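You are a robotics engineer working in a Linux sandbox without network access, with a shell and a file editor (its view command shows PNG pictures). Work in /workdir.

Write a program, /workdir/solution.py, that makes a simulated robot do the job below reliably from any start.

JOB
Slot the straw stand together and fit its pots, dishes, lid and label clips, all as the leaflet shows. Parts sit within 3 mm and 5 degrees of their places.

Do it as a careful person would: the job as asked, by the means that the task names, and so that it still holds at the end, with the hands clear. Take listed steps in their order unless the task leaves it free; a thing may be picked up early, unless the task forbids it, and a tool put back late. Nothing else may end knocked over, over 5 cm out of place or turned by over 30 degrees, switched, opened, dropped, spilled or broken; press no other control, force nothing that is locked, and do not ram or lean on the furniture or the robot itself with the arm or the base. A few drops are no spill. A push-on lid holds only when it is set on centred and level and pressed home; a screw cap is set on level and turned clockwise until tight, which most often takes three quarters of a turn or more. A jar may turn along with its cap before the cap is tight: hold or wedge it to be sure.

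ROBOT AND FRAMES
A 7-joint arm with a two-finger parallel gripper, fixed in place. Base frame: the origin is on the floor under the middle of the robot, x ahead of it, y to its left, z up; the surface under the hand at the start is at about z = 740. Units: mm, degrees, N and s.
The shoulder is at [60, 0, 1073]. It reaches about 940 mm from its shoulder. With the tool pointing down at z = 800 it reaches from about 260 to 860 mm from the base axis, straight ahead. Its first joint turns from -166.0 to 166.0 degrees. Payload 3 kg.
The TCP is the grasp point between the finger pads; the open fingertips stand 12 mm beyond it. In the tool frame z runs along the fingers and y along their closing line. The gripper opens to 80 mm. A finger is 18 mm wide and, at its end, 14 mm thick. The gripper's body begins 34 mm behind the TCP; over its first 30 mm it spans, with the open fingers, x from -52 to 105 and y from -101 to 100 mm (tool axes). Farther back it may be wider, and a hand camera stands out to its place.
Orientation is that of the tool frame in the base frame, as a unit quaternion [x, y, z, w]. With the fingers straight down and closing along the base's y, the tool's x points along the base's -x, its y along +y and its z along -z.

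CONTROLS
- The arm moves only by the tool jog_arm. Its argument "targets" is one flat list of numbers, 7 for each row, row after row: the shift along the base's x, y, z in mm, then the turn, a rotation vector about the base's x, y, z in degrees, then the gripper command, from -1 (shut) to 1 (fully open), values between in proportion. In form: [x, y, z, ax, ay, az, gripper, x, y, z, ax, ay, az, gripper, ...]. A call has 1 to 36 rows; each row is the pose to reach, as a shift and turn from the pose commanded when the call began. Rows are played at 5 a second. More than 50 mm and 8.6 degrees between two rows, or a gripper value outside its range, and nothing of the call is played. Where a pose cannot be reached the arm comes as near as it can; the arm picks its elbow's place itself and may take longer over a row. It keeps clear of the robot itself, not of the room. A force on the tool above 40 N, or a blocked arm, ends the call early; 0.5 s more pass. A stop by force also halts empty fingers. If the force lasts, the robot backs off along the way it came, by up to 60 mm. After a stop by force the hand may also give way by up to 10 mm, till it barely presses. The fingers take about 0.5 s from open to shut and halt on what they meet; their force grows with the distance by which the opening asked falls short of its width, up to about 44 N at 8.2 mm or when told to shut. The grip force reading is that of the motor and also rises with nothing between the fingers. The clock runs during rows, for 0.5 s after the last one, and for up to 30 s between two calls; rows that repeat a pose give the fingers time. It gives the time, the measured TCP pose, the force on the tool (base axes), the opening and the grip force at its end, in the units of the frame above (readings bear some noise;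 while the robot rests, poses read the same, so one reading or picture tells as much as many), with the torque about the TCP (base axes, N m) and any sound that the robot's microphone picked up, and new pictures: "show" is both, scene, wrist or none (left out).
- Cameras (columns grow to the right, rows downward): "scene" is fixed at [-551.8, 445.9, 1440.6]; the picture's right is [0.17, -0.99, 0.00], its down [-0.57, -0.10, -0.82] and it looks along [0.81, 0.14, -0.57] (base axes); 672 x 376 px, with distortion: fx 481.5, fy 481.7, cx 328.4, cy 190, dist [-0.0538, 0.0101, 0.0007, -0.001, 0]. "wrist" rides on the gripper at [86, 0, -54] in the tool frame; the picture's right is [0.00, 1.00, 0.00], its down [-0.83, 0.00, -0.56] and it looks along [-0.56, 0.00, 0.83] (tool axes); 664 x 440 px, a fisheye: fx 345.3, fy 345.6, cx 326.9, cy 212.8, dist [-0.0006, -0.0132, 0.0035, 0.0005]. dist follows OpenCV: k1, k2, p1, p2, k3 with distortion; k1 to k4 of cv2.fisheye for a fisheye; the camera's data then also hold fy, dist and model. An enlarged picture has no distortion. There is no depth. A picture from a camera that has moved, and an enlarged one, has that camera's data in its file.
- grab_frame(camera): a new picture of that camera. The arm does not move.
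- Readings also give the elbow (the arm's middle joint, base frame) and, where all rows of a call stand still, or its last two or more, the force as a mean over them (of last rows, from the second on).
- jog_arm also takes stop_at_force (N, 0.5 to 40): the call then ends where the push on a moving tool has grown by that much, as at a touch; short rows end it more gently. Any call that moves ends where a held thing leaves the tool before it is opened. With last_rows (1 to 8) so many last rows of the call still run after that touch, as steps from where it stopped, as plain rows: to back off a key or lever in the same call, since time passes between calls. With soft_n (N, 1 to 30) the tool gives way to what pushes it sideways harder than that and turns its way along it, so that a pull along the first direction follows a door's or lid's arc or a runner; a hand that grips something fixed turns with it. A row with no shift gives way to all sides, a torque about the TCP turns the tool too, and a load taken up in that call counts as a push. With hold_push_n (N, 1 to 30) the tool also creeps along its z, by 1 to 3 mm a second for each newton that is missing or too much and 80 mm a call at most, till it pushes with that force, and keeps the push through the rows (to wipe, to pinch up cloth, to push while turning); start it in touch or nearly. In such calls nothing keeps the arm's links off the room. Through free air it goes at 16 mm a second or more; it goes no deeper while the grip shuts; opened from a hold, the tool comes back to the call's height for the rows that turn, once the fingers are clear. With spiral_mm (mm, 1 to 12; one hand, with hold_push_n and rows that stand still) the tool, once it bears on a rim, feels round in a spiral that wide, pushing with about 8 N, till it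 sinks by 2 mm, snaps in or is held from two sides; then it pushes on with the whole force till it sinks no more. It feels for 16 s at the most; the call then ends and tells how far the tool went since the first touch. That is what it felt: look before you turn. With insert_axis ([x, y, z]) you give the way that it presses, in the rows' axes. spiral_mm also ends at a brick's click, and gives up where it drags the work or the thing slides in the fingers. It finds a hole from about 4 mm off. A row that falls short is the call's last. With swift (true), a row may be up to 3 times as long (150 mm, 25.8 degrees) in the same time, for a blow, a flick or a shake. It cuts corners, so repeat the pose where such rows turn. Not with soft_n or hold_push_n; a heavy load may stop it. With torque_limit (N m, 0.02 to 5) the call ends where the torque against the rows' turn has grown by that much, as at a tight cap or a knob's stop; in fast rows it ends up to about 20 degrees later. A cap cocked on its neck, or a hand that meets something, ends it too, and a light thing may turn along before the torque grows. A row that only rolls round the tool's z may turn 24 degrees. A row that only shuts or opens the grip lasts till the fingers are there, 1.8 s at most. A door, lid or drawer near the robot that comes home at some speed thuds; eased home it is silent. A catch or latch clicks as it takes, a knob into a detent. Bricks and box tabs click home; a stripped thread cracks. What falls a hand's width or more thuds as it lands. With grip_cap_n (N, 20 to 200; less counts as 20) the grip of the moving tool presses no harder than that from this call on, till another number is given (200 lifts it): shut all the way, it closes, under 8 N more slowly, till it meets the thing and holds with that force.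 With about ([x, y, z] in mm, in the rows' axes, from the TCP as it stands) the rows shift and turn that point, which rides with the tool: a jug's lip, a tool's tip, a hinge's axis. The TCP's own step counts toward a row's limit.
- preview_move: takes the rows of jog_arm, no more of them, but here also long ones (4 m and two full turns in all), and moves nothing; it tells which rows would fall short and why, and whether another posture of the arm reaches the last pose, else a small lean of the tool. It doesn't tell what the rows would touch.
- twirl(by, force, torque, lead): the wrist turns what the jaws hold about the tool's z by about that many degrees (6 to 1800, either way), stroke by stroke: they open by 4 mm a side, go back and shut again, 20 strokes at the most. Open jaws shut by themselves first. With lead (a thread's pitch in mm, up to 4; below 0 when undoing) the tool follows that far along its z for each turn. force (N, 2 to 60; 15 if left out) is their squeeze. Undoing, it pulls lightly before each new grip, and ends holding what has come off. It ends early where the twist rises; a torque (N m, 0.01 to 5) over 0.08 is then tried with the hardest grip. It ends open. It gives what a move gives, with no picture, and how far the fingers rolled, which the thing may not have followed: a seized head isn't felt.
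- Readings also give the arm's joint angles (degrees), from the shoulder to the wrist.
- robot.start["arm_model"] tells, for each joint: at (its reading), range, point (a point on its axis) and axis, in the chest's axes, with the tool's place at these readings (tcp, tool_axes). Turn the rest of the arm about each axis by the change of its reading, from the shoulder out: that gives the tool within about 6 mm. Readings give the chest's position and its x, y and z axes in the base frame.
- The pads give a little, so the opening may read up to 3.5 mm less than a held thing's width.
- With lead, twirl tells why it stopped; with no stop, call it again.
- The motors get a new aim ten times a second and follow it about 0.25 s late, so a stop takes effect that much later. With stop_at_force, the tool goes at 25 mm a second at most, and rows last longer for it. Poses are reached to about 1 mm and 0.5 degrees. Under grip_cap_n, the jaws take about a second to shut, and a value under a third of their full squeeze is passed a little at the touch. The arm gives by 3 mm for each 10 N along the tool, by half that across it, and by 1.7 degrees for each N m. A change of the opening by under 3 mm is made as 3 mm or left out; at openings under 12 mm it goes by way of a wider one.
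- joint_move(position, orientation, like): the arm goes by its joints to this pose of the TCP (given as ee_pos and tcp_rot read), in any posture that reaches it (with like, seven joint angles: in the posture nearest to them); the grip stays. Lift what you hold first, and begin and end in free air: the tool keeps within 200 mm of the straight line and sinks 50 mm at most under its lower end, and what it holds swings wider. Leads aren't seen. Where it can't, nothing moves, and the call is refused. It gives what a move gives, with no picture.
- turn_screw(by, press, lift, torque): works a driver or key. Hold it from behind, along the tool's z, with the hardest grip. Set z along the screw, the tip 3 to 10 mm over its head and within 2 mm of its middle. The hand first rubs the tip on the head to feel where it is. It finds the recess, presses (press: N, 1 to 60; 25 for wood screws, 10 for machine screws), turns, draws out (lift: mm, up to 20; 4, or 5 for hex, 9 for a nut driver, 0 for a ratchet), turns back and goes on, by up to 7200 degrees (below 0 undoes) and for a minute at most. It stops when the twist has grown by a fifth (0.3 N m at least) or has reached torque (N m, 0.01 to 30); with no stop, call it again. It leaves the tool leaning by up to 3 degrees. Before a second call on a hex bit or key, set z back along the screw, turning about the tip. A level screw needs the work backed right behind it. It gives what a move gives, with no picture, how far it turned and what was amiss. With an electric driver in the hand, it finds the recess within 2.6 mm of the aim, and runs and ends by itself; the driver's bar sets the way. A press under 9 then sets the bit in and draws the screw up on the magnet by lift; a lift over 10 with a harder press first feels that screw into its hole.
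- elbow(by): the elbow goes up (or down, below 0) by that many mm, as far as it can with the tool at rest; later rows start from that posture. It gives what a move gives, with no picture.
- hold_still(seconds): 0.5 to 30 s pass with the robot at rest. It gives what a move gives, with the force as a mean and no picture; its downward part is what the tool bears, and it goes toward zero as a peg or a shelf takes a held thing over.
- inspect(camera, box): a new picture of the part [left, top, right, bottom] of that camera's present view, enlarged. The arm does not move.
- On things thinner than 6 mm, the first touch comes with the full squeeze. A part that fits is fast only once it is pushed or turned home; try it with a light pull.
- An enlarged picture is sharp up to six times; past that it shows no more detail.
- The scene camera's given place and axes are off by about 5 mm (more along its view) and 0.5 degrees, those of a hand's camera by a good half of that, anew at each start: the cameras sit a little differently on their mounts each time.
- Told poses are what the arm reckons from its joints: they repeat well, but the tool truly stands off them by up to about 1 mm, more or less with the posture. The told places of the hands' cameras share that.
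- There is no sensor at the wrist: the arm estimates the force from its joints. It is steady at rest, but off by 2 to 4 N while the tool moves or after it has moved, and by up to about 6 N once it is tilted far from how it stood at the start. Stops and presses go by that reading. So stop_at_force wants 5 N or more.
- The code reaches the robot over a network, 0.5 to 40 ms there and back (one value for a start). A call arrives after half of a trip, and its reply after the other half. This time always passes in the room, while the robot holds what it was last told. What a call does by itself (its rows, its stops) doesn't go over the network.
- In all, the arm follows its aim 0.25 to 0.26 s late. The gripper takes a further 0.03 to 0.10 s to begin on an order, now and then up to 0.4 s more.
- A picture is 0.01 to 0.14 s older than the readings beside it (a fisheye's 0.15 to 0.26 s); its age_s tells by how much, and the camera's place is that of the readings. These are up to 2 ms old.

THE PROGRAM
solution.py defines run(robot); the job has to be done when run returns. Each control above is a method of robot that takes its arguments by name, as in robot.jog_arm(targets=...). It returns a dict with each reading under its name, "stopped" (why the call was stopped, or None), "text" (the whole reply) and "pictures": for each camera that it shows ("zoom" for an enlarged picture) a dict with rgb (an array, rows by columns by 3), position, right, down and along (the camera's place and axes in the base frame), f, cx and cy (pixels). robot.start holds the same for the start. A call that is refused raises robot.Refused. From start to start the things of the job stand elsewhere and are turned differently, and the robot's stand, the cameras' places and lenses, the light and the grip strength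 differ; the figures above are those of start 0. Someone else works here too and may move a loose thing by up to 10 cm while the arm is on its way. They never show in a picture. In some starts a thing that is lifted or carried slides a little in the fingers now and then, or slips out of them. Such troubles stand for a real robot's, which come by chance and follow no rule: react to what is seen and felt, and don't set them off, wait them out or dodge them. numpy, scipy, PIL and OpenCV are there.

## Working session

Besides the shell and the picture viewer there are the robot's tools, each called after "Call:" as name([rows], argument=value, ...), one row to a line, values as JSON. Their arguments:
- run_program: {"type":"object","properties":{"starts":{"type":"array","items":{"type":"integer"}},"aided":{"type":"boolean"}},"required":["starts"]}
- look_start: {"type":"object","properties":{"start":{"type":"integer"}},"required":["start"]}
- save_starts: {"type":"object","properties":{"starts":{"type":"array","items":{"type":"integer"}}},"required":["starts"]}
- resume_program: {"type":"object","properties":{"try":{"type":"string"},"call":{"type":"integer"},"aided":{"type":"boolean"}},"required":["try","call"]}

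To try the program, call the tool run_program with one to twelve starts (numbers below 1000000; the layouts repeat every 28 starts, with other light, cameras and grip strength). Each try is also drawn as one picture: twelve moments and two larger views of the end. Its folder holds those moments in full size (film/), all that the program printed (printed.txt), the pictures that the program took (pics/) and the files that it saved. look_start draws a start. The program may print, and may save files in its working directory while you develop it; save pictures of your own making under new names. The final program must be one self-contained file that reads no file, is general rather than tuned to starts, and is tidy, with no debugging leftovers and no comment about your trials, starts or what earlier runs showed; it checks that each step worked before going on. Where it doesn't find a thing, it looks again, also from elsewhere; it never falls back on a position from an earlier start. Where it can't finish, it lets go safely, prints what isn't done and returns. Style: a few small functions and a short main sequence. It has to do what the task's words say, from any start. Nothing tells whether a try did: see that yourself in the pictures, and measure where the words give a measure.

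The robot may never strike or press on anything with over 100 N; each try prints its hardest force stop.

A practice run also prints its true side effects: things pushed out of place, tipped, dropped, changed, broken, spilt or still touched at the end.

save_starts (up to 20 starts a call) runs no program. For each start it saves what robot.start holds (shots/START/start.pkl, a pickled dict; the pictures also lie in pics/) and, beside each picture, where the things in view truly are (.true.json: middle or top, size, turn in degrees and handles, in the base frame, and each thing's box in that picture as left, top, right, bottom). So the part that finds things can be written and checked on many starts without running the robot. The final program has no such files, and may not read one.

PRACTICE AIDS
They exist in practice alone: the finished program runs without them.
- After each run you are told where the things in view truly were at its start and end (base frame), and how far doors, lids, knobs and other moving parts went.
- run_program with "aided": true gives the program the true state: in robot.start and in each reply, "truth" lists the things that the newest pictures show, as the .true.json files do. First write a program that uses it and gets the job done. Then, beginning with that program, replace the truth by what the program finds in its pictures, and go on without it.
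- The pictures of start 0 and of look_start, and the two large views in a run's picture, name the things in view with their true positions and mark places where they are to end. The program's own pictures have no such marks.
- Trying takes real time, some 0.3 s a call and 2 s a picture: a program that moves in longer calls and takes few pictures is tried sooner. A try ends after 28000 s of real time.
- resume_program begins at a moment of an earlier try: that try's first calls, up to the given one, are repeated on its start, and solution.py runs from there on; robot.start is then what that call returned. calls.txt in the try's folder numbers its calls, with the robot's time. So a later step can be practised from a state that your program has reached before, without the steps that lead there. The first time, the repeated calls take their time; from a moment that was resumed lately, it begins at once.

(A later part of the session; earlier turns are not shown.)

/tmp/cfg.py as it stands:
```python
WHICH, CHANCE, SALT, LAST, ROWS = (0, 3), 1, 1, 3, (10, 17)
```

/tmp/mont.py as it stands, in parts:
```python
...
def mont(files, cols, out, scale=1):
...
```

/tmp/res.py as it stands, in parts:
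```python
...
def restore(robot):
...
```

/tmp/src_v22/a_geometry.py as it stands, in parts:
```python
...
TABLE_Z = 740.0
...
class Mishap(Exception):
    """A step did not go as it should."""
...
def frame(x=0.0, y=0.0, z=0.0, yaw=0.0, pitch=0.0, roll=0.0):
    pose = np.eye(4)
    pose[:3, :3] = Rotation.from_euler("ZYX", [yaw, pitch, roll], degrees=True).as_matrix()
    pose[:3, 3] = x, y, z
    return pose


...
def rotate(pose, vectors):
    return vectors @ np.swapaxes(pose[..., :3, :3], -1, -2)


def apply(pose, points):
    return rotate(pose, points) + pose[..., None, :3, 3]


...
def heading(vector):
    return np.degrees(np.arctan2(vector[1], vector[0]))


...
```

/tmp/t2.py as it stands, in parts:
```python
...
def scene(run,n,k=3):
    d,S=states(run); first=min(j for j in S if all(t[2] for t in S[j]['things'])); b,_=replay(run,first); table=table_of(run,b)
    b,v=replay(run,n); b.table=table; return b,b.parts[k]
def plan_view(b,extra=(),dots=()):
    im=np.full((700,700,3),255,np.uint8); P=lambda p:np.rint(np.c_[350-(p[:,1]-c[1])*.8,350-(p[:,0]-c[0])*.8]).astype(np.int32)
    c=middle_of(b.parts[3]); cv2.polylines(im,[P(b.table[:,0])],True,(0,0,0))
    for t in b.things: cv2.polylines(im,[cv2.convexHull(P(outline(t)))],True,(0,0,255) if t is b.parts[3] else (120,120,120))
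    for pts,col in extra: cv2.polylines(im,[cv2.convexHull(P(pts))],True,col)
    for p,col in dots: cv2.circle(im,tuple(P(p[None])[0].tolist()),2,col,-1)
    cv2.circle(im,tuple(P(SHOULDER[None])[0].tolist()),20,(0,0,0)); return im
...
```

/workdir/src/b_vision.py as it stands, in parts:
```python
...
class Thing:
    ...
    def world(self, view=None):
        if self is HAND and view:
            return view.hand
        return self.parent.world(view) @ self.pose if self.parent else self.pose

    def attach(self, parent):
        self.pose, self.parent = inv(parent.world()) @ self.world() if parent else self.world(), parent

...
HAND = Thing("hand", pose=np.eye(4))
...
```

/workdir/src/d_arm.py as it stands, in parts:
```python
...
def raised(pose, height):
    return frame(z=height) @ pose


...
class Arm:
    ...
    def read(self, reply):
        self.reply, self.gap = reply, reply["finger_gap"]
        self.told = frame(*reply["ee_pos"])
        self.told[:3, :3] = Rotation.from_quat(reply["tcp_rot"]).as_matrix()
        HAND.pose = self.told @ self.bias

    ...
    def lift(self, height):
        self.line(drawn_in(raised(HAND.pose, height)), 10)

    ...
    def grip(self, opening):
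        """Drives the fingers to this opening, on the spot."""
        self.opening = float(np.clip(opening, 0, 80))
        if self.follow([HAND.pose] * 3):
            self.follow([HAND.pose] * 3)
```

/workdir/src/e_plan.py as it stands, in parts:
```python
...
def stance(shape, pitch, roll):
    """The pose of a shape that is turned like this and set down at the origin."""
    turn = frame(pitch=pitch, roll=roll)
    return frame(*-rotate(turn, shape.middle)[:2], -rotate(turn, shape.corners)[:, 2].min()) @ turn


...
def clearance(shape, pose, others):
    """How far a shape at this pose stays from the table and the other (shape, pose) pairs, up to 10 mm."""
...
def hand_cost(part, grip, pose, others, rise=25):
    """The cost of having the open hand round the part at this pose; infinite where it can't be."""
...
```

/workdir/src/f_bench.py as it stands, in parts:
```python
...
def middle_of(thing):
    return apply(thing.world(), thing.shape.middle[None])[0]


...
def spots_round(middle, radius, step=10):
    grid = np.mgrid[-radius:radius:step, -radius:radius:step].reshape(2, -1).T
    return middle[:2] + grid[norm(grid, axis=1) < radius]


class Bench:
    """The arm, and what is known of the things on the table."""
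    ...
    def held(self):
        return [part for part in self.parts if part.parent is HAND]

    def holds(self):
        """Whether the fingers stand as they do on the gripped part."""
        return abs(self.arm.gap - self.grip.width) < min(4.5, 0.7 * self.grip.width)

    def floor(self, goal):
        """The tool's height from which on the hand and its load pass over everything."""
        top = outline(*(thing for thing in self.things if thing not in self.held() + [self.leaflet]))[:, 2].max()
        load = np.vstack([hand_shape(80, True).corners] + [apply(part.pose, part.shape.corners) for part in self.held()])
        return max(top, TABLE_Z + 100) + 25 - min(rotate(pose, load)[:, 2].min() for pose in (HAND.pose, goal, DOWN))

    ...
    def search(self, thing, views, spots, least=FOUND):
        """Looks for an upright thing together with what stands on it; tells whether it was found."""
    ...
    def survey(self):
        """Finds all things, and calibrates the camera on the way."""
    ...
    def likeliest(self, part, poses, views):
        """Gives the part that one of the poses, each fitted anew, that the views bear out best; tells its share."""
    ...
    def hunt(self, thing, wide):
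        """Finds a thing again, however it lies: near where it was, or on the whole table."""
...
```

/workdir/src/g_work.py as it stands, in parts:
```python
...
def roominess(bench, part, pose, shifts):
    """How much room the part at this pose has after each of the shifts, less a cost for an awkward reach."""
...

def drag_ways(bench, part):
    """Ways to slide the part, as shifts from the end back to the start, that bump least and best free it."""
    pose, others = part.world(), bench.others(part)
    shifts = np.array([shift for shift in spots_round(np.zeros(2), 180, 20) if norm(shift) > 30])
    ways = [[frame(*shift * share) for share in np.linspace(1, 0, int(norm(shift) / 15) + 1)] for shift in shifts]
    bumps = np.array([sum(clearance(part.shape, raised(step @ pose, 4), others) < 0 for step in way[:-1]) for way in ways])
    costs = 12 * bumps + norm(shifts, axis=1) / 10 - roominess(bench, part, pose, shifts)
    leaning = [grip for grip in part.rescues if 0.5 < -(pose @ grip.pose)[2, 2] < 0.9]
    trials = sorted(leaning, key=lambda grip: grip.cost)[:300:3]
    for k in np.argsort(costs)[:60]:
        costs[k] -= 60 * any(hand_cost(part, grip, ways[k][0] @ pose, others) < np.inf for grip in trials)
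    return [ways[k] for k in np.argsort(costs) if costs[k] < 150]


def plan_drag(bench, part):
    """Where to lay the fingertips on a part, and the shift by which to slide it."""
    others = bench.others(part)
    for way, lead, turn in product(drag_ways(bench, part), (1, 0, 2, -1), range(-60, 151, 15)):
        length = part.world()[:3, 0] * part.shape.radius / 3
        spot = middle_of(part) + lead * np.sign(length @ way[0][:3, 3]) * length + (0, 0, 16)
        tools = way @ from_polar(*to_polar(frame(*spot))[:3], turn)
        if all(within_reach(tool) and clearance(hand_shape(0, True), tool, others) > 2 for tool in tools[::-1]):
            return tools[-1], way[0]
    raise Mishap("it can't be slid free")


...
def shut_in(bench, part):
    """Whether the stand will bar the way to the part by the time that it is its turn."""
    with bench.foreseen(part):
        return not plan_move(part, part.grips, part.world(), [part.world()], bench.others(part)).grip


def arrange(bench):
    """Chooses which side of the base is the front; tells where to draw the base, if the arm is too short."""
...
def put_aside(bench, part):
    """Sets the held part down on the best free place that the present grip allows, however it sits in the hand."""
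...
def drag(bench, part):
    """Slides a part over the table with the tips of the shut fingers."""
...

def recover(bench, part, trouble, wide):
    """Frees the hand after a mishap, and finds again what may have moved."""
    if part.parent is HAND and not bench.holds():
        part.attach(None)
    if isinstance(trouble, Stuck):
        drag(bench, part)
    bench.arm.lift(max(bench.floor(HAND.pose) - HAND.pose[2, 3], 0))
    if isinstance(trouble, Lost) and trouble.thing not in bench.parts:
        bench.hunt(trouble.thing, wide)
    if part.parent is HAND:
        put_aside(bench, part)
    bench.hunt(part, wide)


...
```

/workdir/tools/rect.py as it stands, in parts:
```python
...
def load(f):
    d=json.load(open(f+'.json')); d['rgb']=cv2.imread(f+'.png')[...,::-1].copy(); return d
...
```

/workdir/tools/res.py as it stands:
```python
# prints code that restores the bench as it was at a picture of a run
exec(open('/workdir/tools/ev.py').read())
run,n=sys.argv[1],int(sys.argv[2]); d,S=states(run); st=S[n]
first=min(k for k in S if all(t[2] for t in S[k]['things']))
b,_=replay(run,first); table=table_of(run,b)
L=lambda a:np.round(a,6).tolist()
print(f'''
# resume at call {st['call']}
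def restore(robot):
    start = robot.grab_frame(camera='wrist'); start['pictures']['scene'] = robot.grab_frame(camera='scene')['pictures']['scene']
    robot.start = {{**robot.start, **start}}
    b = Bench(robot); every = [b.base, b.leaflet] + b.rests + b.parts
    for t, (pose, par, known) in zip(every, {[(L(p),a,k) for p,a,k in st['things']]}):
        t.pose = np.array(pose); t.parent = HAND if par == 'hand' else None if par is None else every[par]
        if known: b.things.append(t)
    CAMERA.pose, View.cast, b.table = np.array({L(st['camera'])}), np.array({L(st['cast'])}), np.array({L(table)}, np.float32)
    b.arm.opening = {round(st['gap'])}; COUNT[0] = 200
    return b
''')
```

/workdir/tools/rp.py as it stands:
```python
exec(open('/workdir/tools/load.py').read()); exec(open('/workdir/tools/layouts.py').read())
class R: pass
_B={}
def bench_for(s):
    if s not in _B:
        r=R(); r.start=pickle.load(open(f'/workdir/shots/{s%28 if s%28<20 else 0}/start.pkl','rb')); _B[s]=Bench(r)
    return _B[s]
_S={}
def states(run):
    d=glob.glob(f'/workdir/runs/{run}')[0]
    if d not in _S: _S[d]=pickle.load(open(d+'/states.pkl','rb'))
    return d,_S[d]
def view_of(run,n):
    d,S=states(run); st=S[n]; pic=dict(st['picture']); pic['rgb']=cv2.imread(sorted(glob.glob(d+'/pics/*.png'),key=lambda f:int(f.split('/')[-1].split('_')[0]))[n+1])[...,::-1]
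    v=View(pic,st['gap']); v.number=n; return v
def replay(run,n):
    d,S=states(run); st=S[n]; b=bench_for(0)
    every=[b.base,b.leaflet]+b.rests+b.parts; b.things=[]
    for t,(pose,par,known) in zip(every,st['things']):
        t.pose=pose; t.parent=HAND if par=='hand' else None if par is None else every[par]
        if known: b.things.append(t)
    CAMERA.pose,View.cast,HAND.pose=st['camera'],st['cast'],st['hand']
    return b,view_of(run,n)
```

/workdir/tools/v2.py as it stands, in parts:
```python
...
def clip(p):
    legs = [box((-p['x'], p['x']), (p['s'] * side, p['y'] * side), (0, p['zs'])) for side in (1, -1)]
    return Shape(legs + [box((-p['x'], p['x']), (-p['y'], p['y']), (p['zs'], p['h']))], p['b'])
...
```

View /tmp/m.png

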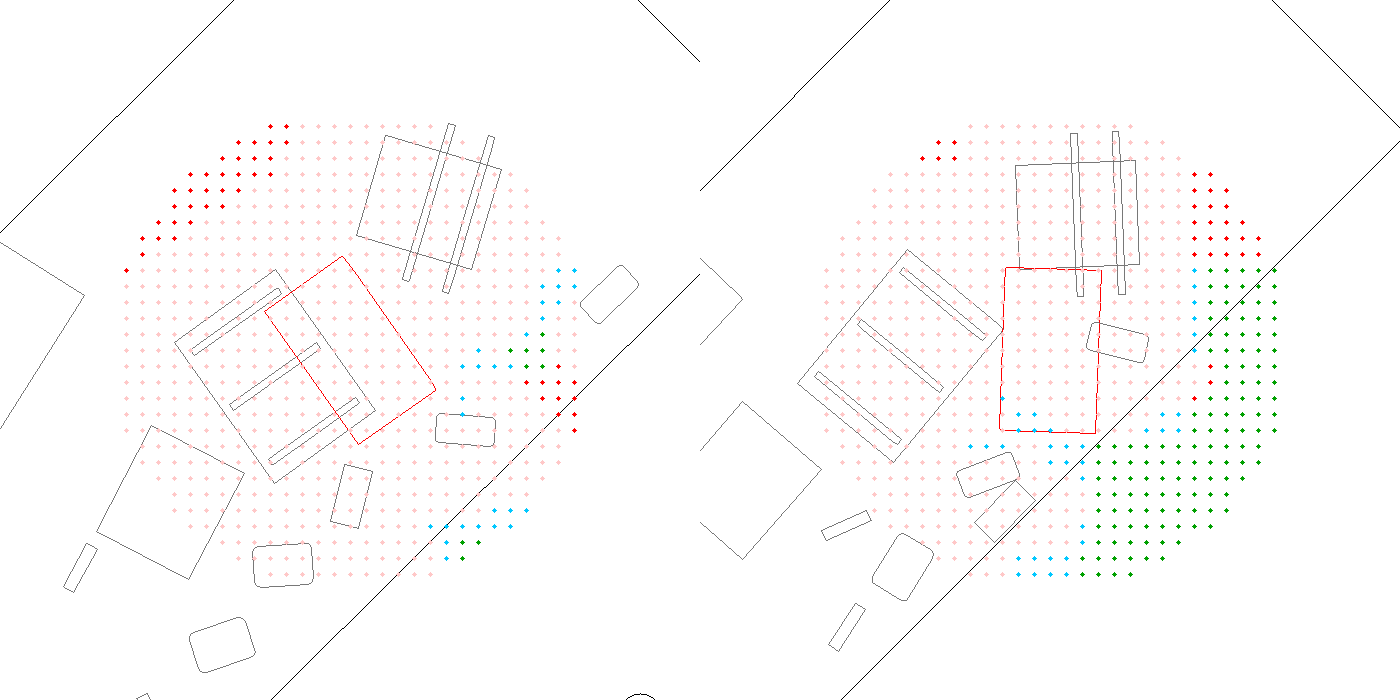

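```bash
cd /workdir; python3 - <<'E'
import re,glob
seen=set(); nstarts=set()
for f in sorted(glob.glob('runs/01[0-9]_*/printed.txt')+glob.glob('runs/02[0-2]_*/printed.txt')):
    run=f.split('/')[1]; L=[l.rstrip() for l in open(f) if l.strip()]; nstarts.add(run.split('start')[1])
    for i,l in enumerate(L):
        if 'EVENT' in l and 'left the tool' in l:
            if any('DROPPED' in x for x in L[i+1:i+4]): continue
            head=next((x for x in L[i::-1] if x.strip().startswith('==')),'')
            if re.search(r'stopover (0\.0|-0\.0)',head): continue
            nxt=[x for x in L[i+1:i+60] if 'TRUTH' in x and 'held' not in x][:1]
            m=re.search(r'TRUTH (.*?) off .* at (\[.*?\]) yaw \S+ tilt (\d+)',nxt[0]) if nxt else None
            print(run, ' '.join(head.split()[1:4]), re.search(r't=\d+',l)[0], re.search(r'\] (\[.*?\]) gap',l)[1], '->', m.groups() if m else '')
print(len(nstarts), sorted(map(int,nstarts)))
E
```

```text
016_start28 panel plan_next 0.0 t=130 [465.4, 540.0, 908.7] -> ('panel ', '[419.0, 575.0, 762.0]', '90')
016_start33 tall board plan_next t=223 [659.7, 276.2, 970.5] -> ('tall board ', '[628.0, 289.0, 808.0]', '0')
016_start36 low board plan_next t=319 [753.9, 166.9, 809.1] -> ('low board ', '[720.0, 181.0, 766.0]', '0')
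016_start40 panel plan_next 0.0 t=192 [443.3, 337.8, 943.5] -> ('panel ', '[432.0, 325.0, 798.0]', '0')
017_start32 low board plan_next t=325 [737.9, 206.0, 937.6] -> ('low board ', '[754.0, 203.0, 766.0]', '90')
018_start66 panel plan_next 0.3 t=124 [615.7, 339.5, 868.7] -> ('panel ', '[630.0, 354.0, 803.0]', '4')
019_start56 yellow clip fit t=662 [34.3, 679.1, 792.9] -> ('yellow clip ', '[35.0, 679.0, 757.0]', '0')
020_start58 panel fit 0.3 t=121 [322.4, 680.4, 949.7] -> ('panel ', '[277.0, 699.0, 758.0]', '108')
020_start62 panel fit 0.3 t=228 [497.8, 424.7, 965.2] -> ('panel ', '[494.0, 438.0, 808.0]', '0')
021_start66 tall board fit t=246 [783.7, 154.3, 965.6] -> ('tall board ', '[809.0, 138.0, 808.0]', '4')
021_start68 low board fit t=308 [759.0, -37.7, 808.2] -> ('low board ', '[746.0, -3.0, 766.0]', '0')
021_start69 panel fit 0.3 t=167 [442.1, 460.0, 962.9] -> ('panel ', '[512.0, 512.0, 757.0]', '90')
022_start69 panel fit 9.1 t=236 [221.2, 582.0, 978.2] -> ('panel ', '[170.0, 515.0, 744.0]', '90')
022_start73 panel stopover 1.0 t=412 [550.6, 496.1, 806.9] -> ('panel ', '[572.0, 424.0, 744.0]', '90')
40 [1, 3, 7, 9, 10, 15, 28, 29, 30, 31, 32, 33, 34, 35, 36, 39, 40, 41, 43, 56, 57, 58, 59, 60, 61, 62, 63, 64, 65, 66, 67, 68, 69, 70, 71, 72, 73, 74, 75, 93]
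```

```bash
cd /workdir; python3 - <<'E'
p='/workdir/src/g_work.py'; s=open(p).read()
old=s[s.index("def drag_ways("):s.index("def plan_drag(")]
new='''def laid_down(part):
    """The pose in which the part would lie if nothing propped it up."""
    pose = part.world()
    lying = max((stance for some in part.stances[1:] for stance in some), key=lambda stance: stance[2, :3] @ pose[2, :3])
    return frame(*middle_of(part)[:2], TABLE_Z, heading(rotate(pose, lying[0, :3]))) @ lying


def drag_ways(bench, part):
    """Ways to slide the part, as shifts from the end back to the start, that bump least and best free it."""
    pose, others = laid_down(part), bench.others(part)
    shifts = np.array([shift for shift in spots_round(np.zeros(2), 260, 20) if norm(shift) > 30])
    ways = [[frame(*shift * share) for share in np.linspace(1, 0, int(norm(shift) / 15) + 1)] for shift in shifts]
    bumps = np.array([sum(clearance(part.shape, raised(step @ pose, 4), others) < 0 for step in way[:-1]) for way in ways])
    costs = 12 * bumps + norm(shifts, axis=1) / 10 - roominess(bench, part, pose, shifts)
    leaning = [grip for grip in part.rescues if 0.5 < -(pose @ grip.pose)[2, 2] < 0.9]
    trials = sorted(leaning, key=lambda grip: grip.cost)[:300:1 + min(len(leaning), 300) // 100]
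    for k in np.argsort(costs)[:150]:
        costs[k] -= 100 * any(hand_cost(part, grip, ways[k][0] @ pose, others) < np.inf for grip in trials)
    return [ways[k] for k in np.argsort(costs) if costs[k] < 150]


'''
s=s.replace(old,new)
old=s[s.index("def recover("):]
new='''def free_hand(bench, part):
    """Lifts the hand clear of everything, and sets down what it still holds."""
    if part.parent is HAND and not bench.holds():
        part.attach(None)
    bench.arm.lift(max(bench.floor(HAND.pose) - HAND.pose[2, 3], 0))
    if part.parent is HAND:
        put_aside(bench, part)


def recover(bench, part, trouble, wide):
    """Frees the hand after a mishap, and finds again what may have moved."""
    if part.parent is HAND and not bench.holds():
        part.attach(None)
    if isinstance(trouble, Stuck):
        drag(bench, part)
    bench.arm.lift(max(bench.floor(HAND.pose) - HAND.pose[2, 3], 0))
    if isinstance(trouble, Lost) and trouble.thing not in bench.parts:
        bench.hunt(trouble.thing, wide)
    if part.parent is HAND:
        put_aside(bench, part)
    bench.hunt(part, wide)


def persevere(step, bench, part):
    """Does a step with a part, and after a mishap recovers and tries again."""
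    trouble, misses = None, 0
    for _ in range(12):
        try:
            if trouble:
                misses += 1
                recover(bench, part, trouble, misses % 2 == 0)
                misses = 0
            return step(bench, part)
        except Mishap as mishap:
            print(f"{part.name}: {mishap}")
            trouble = mishap
        if misses == 6:
            break
    raise Mishap(f"the {part.name} could not be placed")


def withdraw(bench):
    """Sets down what the hand still holds, and takes the hand up and away."""
    with suppress(Mishap):
        bench.arm.lift(max(1000 - HAND.pose[2, 3], 0))
    for part in bench.held():
        with suppress(Mishap):
            put_aside(bench, part)
    with suppress(Mishap):
        bench.arm.lift(1050 - HAND.pose[2, 3])


def run(robot):
    bench, done = Bench(robot), []
    try:
        bench.survey()
        bench.site = arrange(bench)
        for part in bench.parts[6:]:
            if shut_in(bench, part):
                persevere(bring_in, bench, part)
        for part in bench.parts:
            persevere(install, bench, part)
            done.append(part)
    except Mishap as trouble:
        print(f"Stopped: {trouble}. Not fitted:", ", ".join(part.name for part in bench.parts if part not in done))
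    finally:
        withdraw(bench)
'''
new=new[new.index("def recover("):]
s=s.replace(old,new)
open(p,'w').write(s)
E
cat > /tmp/t3.py <<'E'
exec(open('/tmp/t2.py').read())
ims=[]
for run,n in (('022_start72',53),('022_start72',61),('022_start72',77),('022_start70',47),('022_start70',63),('022_start70',95)):
    d,S=states(run); txt=open(d+'/printed.txt').read()
    b,p=scene(run,n)
    if p not in b.things: b.things.append(p)
    p.likeliest=None
    views=[view_of(run,k) for k in range(n-3,n+1)]; b.things.remove(p); log=lambda *a:None; m=frame(*p.shape.middle)
    b.likeliest(p,[p.pose@m@f@inv(m) for f in [frame(), frame(yaw=180), frame(pitch=180), frame(roll=180)]],views); b.things.append(p)
    t0=time.time(); tool,shift=plan_drag(b,p); print(run,n,middle_of(p).round(),shift[:2,3],round(time.time()-t0,1))
    ims.append(plan_view(b,[(apply(shift@laid_down(p),p.shape.corners),(0,160,0))],[(tool[:3,3],(255,0,0))]))
mont(ims,3,'/tmp/m.png',0.7)
E
OMP_NUM_THREADS=1 python3 /tmp/t3.py x
cat > tools/x7.py <<'E'


def _run(robot):
    b = restore(robot)
    try:
        persevere(install, b, b.parts[WHICH])
    finally:
        withdraw(b)
E
echo "WHICH = 3" > /tmp/cfg.py; tools/mkdev.sh /tmp/res.py tools/x7.py /tmp/cfg.py
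```

```text
022_start72 53 [520. 329. 754.] [ -20. -120.] 1.6
022_start72 61 [533. 323. 744.] [ -40. -100.] 1.5
022_start72 77 [516. 323. 744.] [-20. -60.] 1.8
022_start70 47 [628. 331. 786.] [-40. -20.] 1.4
022_start70 63 [594. 311. 775.] [-40.   0.] 1.4
022_start70 95 [577. 272. 743.] [-60.  20.] 1.6
```

Call:
resume_program(try="022_start72", call=382, aided=true)

```text
start 72: the program ran to its end; ended at 885 s after 64 calls; force stops 0; side effects: none; picture: runs/024_start72/film.png
truly, at the start (base frame, mm): stand base middle [479.0, 458.0, 749.0], turned 35.0 degrees; cross panel middle [278.0, 613.0, 798.0], turned -28.0 degrees; low slotted board middle [682.0, 215.0, 766.0], turned -16.0 degrees; cross panel middle [324.0, 588.0, 798.0], turned -28.0 degrees; medium slotted board middle [696.0, 265.0, 781.0], turned -16.0 degrees; cross panel middle [370.0, 564.0, 798.0], turned -28.0 degrees; tall slotted board middle [711.0, 315.0, 808.0], turned -16.0 degrees; green straw pot middle [246.0, 448.0, 790.0], turned -85.0 degrees; sugar dish middle [415.0, 223.0, 763.0], turned -95.0 degrees; green label clip middle [241.0, 701.0, 757.0], turned 152.0 degrees; yellow straw pot middle [147.0, 524.0, 790.0], turned -72.0 degrees; sugar dish middle [581.0, 40.0, 763.0], turned 134.0 degrees; yellow label clip middle [53.0, 613.0, 757.0], turned -156.0 degrees; dish lid middle [329.0, 361.0, 754.0], turned -14.0 degrees
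truly, at the end (base frame, mm): stand base middle [465.0, 490.0, 749.0], turned 33.0 degrees; cross panel middle [465.0, 491.0, 798.0], turned 33.0 degrees; low slotted board middle [682.0, 215.0, 766.0], turned -17.0 degrees; cross panel middle [395.0, 444.0, 798.0], turned 33.0 degrees; medium slotted board middle [705.0, 262.0, 781.0], turned -17.0 degrees; cross panel middle [535.0, 537.0, 798.0], turned 33.0 degrees; tall slotted board middle [435.0, 536.0, 818.0], turned 33.0 degrees; green straw pot middle [246.0, 448.0, 790.0], turned -85.0 degrees; sugar dish middle [389.0, 204.0, 763.0], turned -71.0 degrees; green label clip middle [241.0, 701.0, 757.0], turned 152.0 degrees; yellow straw pot middle [147.0, 524.0, 790.0], turned -72.0 degrees; sugar dish middle [581.0, 40.0, 763.0], turned 134.0 degrees; yellow label clip middle [53.0, 613.0, 757.0], turned -156.0 degrees; dish lid middle [329.0, 361.0, 754.0], turned -14.0 degrees; panel rest middle [317.0, 603.0, 751.0], turned 61.0 degrees; leaflet middle [453.0, 885.0, 873.0], turned -33.0 degrees
```

```bash
cd /workdir; grep -v "^ *$\|refresh" runs/024_start72/printed.txt | cut -c1-150 | head -50
```

```text
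       winding F [0.2, -0.1, 1.0] gap 79.5 j [114, -21, -74, 122, -23, 66, 20] 
       unwound F [1.1, 1.1, 1.0] gap 79.5 j [35, -5, -1, 123, 0, 62, 3] 
     == tall board stopover 0.0 21.2 74 [  2. -17.  83.] 0 [523.  36. 762.  -3.  -0.  45.] [515.  27. 844. 153.   0. -45.]
  202 measured tall board 1.00 [-0.35  0.32 -0.44  0.01 -0.01  0.02] t=793
       short [-0.3 -0.3 -4.3  0.2  0.1  0.1] F [-0.2, 0.5, -0.5] gap 79.5 j [34, 50, 2, 89, 0, 85, 2] stopped in row 7: 
       gripped [-1.7 -0.8  0.7  0.1  2.2  0.1] F [-1.5, -0.5, 17.0] gap 74.0 j [35, 50, 1, 91, 0, 83, 3] 
  203 in hand tall board 0.99 [-0.36 -0.53  0.09  0.37  0.45 -0.14] t=812
       set down [ 0.58 -0.32 -0.58  0.16  0.09  0.13] F [-2.4, 0.1, 0.2] gap 74.0 j [18, 39, 4, 96, 14, 89, -163] stopped in row 10:
     == tall board stopover 1.0 14.2 8 [ 70.   0. 116.] 0 [486.  25. 912.  65.  -0. -45.] [678.   5. 856.  55.  -0.  45.]
  205 measured tall board 1.00 [ 0.02  1.07 -0.04  0.   -0.02 -0.14] t=829
       gripped [ 0.5  0.1 -0.2 -0.1 -0.1 -0.1] F [1.8, 0.3, 0.8] gap 8.0 j [22, 6, -7, 142, 72, 47, -134] 
  206 in hand tall board 1.00 [-1.81  0.46 -0.08 -0.01 -0.66  0.08] t=843
       set down [ 0.66  0.86 -0.77  0.06 -0.1  -0.08] F [0.7, 1.4, 1.7] gap 8.0 j [18, 63, -8, 54, -25, 97, -42] stopped in row 9: 
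     == tall board fit 0.0 8 [-40.   0.  94.] 0 [621.  -3. 834.  63.   0.   0.] [617.  56. 852. -23.   0.  -0.]
  208 measured tall board 1.00 [-0.26  0.64 -0.06 -0.   -0.   -0.01] t=855
       gripped [ 0.4 -0.4  0.4 -0.1  0.  -0.1] F [3.2, -0.4, 0.6] gap 8.0 j [-3, 32, 0, 111, 0, 37, -63] 
   TRUTH tall board held off [ -2.   0. -18.] at [433.0, 534.0, 915.0] yaw 33.0 tilt 0 believed 0 pic 209
   TRUTH leaflet  off [25.  0.  0.] at [453.0, 885.0, 873.0] yaw -33.0 tilt 0 believed 0 pic 209
  209 in hand tall board 1.00 [ 2.14  0.79 18.74 -0.04  0.3  -0.2 ] t=866
  209 stand base 0.91 [ 0.03  0.52 -0.13  0.31] t=866
  210 in hand tall board 1.00 [ 0.11 -0.1   0.16  0.04  0.1   0.01] t=868
  210 stand base 0.93 [ 0.1  -0.36 -0.06 -0.01] t=868
       lowered [ 0.6   0.7  -0.21 -0.06  0.16 -0.09] F [0.4, 0.2, -0.4] gap 8.0 j [44, 28, 13, 112, -9, 40, 29] stopped in row 10:
  211 stand base 0.97 [ 0.28  0.14  0.06 -0.03] t=883
  211 checked tall board 0.99 [ 0.33  0.47 -0.91 -0.08 -0.2  -0.11] t=883
real 152 s {'grab_frame': 5, 'jog_arm': 115, 'joint_move': 3, 'hold_still': 13, 'inspect': 10}
```

View /tmp/m.png

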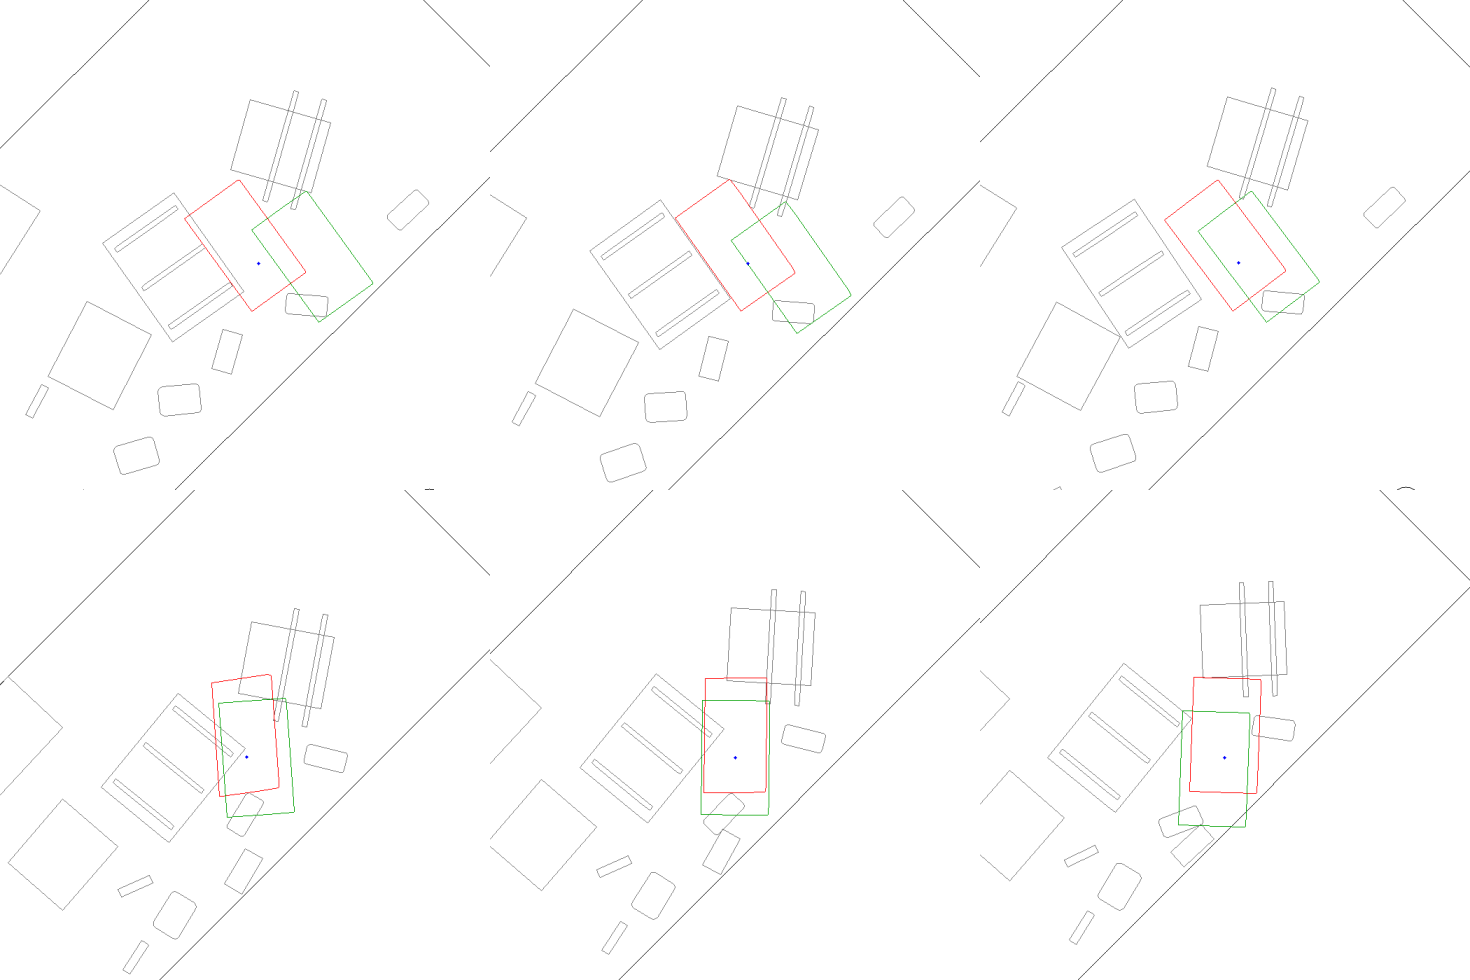

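View /workdir/start0/pics/000_scene.png

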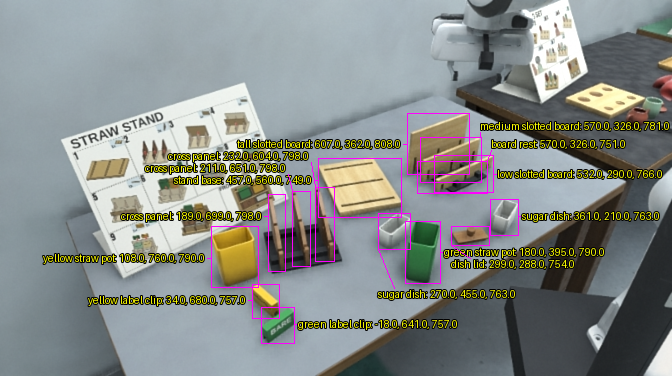

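```bash
cd /workdir; ls start0 start0/pics shots/0 shots/0/pics pics | head -40; python3 -c "
import json
for t in json.load(open('shots/0/pics/000_scene.true.json')) if isinstance(json.load(open('shots/0/pics/000_scene.true.json')),list) else json.load(open('shots/0/pics/000_scene.true.json'))['things']: print(t)" | cut -c1-220 | head -20; ls runs/00[1-5]_*/ | head -30
```

```text
pics:
m1.png
m2.png
m3.png

shots/0:
pics
start.pkl

shots/0/pics:
000_scene.json
000_scene.png
000_scene.true.json
000_wrist.json
000_wrist.png
000_wrist.true.json

start0:
pics

start0/pics:
000_scene.json
000_scene.png
000_wrist.json
000_wrist.png
{'name': 'stand base', 'centre': [457.0, 560.0, 749.0], 'size': [216.0, 156.0, 18.0], 'yaw': -155.0, 'tilt': 0, 'foot_top_z': [740.0, 758.0], 'box': [318, 158, 401, 217]}
{'name': 'cross panel', 'centre': [189.0, 699.0, 798.0], 'size': [8.0, 134.0, 100.0], 'yaw': -66.0, 'tilt': 0, 'foot_top_z': [748.0, 848.0], 'box': [268, 194, 285, 271]}
{'name': 'low slotted board', 'centre': [532.0, 290.0, 766.0], 'size': [204.0, 8.0, 36.0], 'yaw': -46.0, 'tilt': 0, 'foot_top_z': [748.0, 784.0], 'box': [434, 155, 493, 192]}
{'name': 'cross panel', 'centre': [211.0, 651.0, 798.0], 'size': [8.0, 134.0, 100.0], 'yaw': -66.0, 'tilt': 0, 'foot_top_z': [748.0, 848.0], 'box': [292, 191, 310, 266]}
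{'name': 'medium slotted board', 'centre': [570.0, 326.0, 781.0], 'size': [204.0, 8.0, 66.0], 'yaw': -46.0, 'tilt': 0, 'foot_top_z': [748.0, 814.0], 'box': [420, 137, 481, 182]}
{'name': 'cross panel', 'centre': [232.0, 604.0, 798.0], 'size': [8.0, 134.0, 100.0], 'yaw': -66.0, 'tilt': 0, 'foot_top_z': [748.0, 848.0], 'box': [315, 187, 334, 261]}
{'name': 'tall slotted board', 'centre': [607.0, 362.0, 808.0], 'size': [204.0, 8.0, 120.0], 'yaw': -46.0, 'tilt': 0, 'foot_top_z': [748.0, 868.0], 'box': [407, 113, 469, 174]}
{'name': 'green straw pot', 'centre': [180.0, 395.0, 790.0], 'size': [74.0, 52.0, 100.0], 'yaw': -9.0, 'tilt': 0, 'foot_top_z': [740.0, 840.0], 'box': [405, 221, 440, 283]}
{'name': 'sugar dish', 'centre': [361.0, 210.0, 763.0], 'size': [74.0, 36.0, 46.0], 'yaw': 155.0, 'tilt': 0, 'foot_top_z': [740.0, 786.0], 'box': [490, 199, 518, 235]}
{'name': 'green label clip', 'centre': [-18.0, 641.0, 757.0], 'size': [62.0, 15.0, 34.0], 'yaw': 144.0, 'tilt': 0, 'foot_top_z': [740.0, 774.0], 'box': [261, 307, 294, 343]}
{'name': 'yellow straw pot', 'centre': [108.0, 760.0, 790.0], 'size': [74.0, 52.0, 100.0], 'yaw': 125.0, 'tilt': 0, 'foot_top_z': [740.0, 840.0], 'box': [211, 226, 258, 287]}
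{'name': 'sugar dish', 'centre': [270.0, 455.0, 763.0], 'size': [74.0, 36.0, 46.0], 'yaw': -32.0, 'tilt': 0, 'foot_top_z': [740.0, 786.0], 'box': [378, 213, 410, 249]}
{'name': 'yellow label clip', 'centre': [34.0, 680.0, 757.0], 'size': [62.0, 15.0, 34.0], 'yaw': -126.0, 'tilt': 0, 'foot_top_z': [740.0, 774.0], 'box': [252, 284, 279, 318]}
{'name': 'dish lid', 'centre': [299.0, 288.0, 754.0], 'size': [74.0, 36.0, 29.0], 'yaw': -68.0, 'tilt': 0, 'foot_top_z': [740.0, 769.0], 'box': [451, 226, 489, 245]}
{'name': 'board rest', 'centre': [570.0, 326.0, 751.0], 'size': [130.0, 150.0, 22.0], 'yaw': -46.0, 'tilt': 0, 'foot_top_z': [740.0, 762.0], 'box': [417, 161, 487, 193]}
runs/002_start0/:
calls.txt
film
film.png
pics
printed.txt
solution.py

runs/003_start0/:
calls.txt
film
film.png
pics
printed.txt
solution.py

runs/004_start0/:
calls.txt
film
film.png
pics
printed.txt
solution.py

runs/005_start0/:
calls.txt
film
film.png
pics
printed.txt
```

```bash
cd /workdir; grep -n "located.*clip" runs/021_*/printed.txt runs/019_*/printed.txt | cut -c1-120; cat > /tmp/t4.py <<'E'
exec(open('/workdir/tools/ev.py').read())
import re
ims=[]
for run in ('019_start56','021_start63','021_start65','021_start66','021_start67'):
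    d,S=states(run)
    for m in re.finditer(r' +(\d+) located (\w+) clip',open(d+'/printed.txt').read()):
        n=int(m[1])
        if len(ims)<12: ims+= [cv2.resize(np.clip(view_of(run,k).rgb*1.4,0,255).astype(np.uint8)[...,::-1],(300,300)) for k in range(n-3,n+1)]
mont(ims,4,'/tmp/m.png')
E
python3 /tmp/t4.py
```

```text
runs/021_start63/printed.txt:248:   97 located yellow clip 0.94 [441.14 343.12 756.19   0.18] t=730
runs/021_start65/printed.txt:329:  122 located green clip 0.92 [663.95  31.74 748.39  90.8 ] t=916
runs/021_start66/printed.txt:262:  108 located yellow clip 0.98 [296.46 602.59 757.37   0.23] t=942
runs/021_start67/printed.txt:282:  111 located green clip 1.00 [319.39 521.4  756.71   0.23] t=838
runs/019_start56/printed.txt:212:   83 located yellow clip 0.97 [ 33.73 678.24 756.53   0.2 ] t=714
```

View /tmp/m.png

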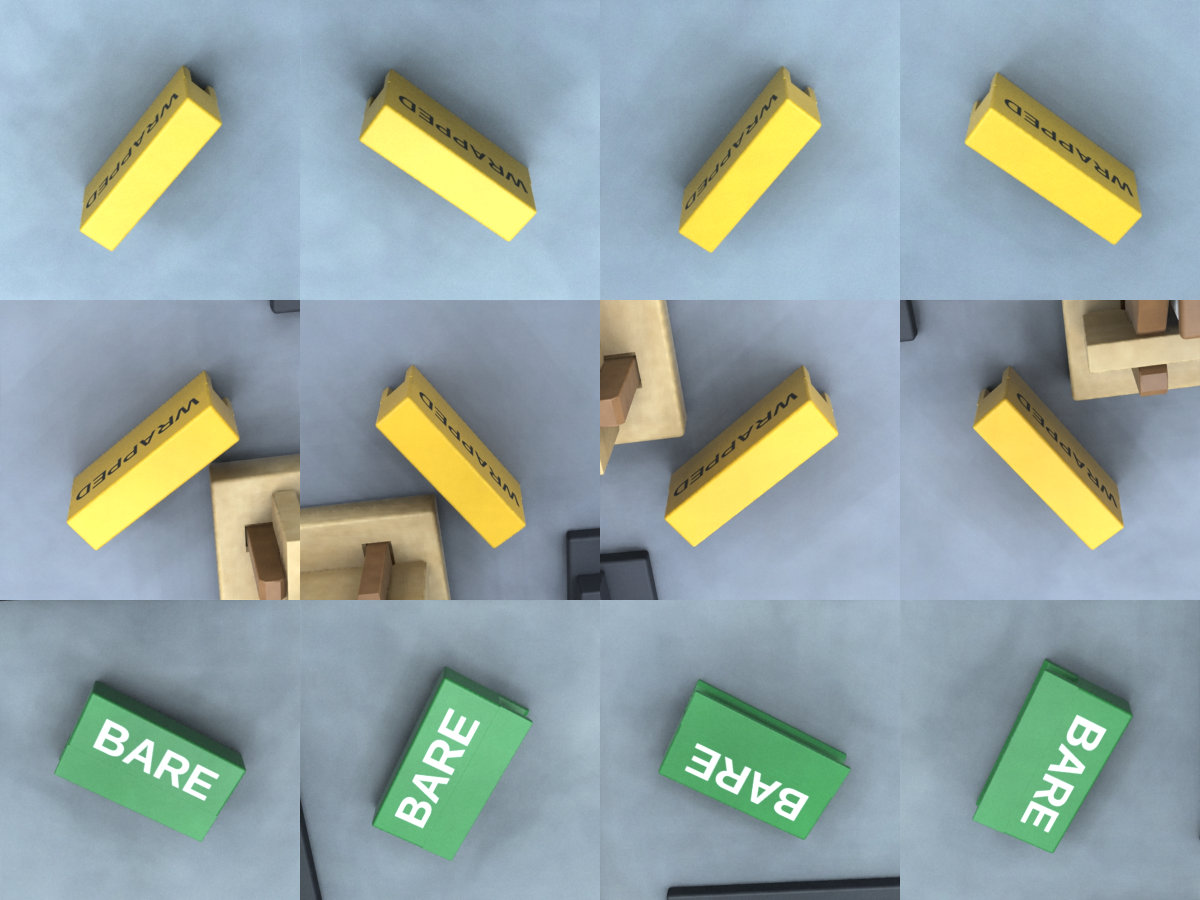

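```bash
cd /workdir; ls -la pics runs/001*/pics runs/002*/pics | head -50; ls /tmp/*.png | head -30
```

```text
pics:
total 3040
drwxr-xr-x 2 agent agent    4096 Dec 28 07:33 .
drwxr-xr-x 9 agent agent    4096 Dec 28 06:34 ..
-rw-r--r-- 1 agent agent  759607 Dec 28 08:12 m1.png
-rw-r--r-- 1 agent agent  118893 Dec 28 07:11 m2.png
-rw-r--r-- 1 agent agent 2216886 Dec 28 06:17 m3.png

runs/002_start0/pics:
total 3044
drwxr-xr-x 2 agent agent   4096 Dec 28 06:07 .
drwxr-xr-x 4 agent agent   4096 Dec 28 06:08 ..
-rw-r--r-- 1 agent agent    275 Jan  1  1970 000_scene.json
-rw-r--r-- 1 agent agent 329904 Jan  1  1970 000_scene.png
-rw-r--r-- 1 agent agent    269 Jan  1  1970 000_wrist.json
-rw-r--r-- 1 agent agent 368346 Jan  1  1970 000_wrist.png
-rw-r--r-- 1 agent agent    197 Jan  1  1970 001_zoom.json
-rw-r--r-- 1 agent agent 331427 Jan  1  1970 001_zoom.png
-rw-r--r-- 1 agent agent    199 Jan  1  1970 002_zoom.json
-rw-r--r-- 1 agent agent 332539 Jan  1  1970 002_zoom.png
-rw-r--r-- 1 agent agent    197 Jan  1  1970 003_zoom.json
-rw-r--r-- 1 agent agent 336033 Jan  1  1970 003_zoom.png
-rw-r--r-- 1 agent agent    197 Jan  1  1970 004_zoom.json
-rw-r--r-- 1 agent agent 327662 Jan  1  1970 004_zoom.png
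-rw-r--r-- 1 agent agent    198 Jan  1  1970 005_zoom.json
-rw-r--r-- 1 agent agent 366103 Jan  1  1970 005_zoom.png
-rw-r--r-- 1 agent agent    197 Jan  1  1970 006_zoom.json
-rw-r--r-- 1 agent agent 335695 Jan  1  1970 006_zoom.png
-rw-r--r-- 1 agent agent    196 Jan  1  1970 007_zoom.json
-rw-r--r-- 1 agent agent 330545 Jan  1  1970 007_zoom.png
/tmp/c_014_start29.png
/tmp/c_014_start31.png
/tmp/l0.png
/tmp/l1.png
/tmp/l14.png
/tmp/l16.png
/tmp/l18.png
/tmp/l2.png
/tmp/l7.png
/tmp/l9.png
/tmp/m.png
/tmp/m1.png
/tmp/m2.png
/tmp/scenes.png
/tmp/stuck.pngls: cannot access 'runs/001*/pics': No such file or directory
```

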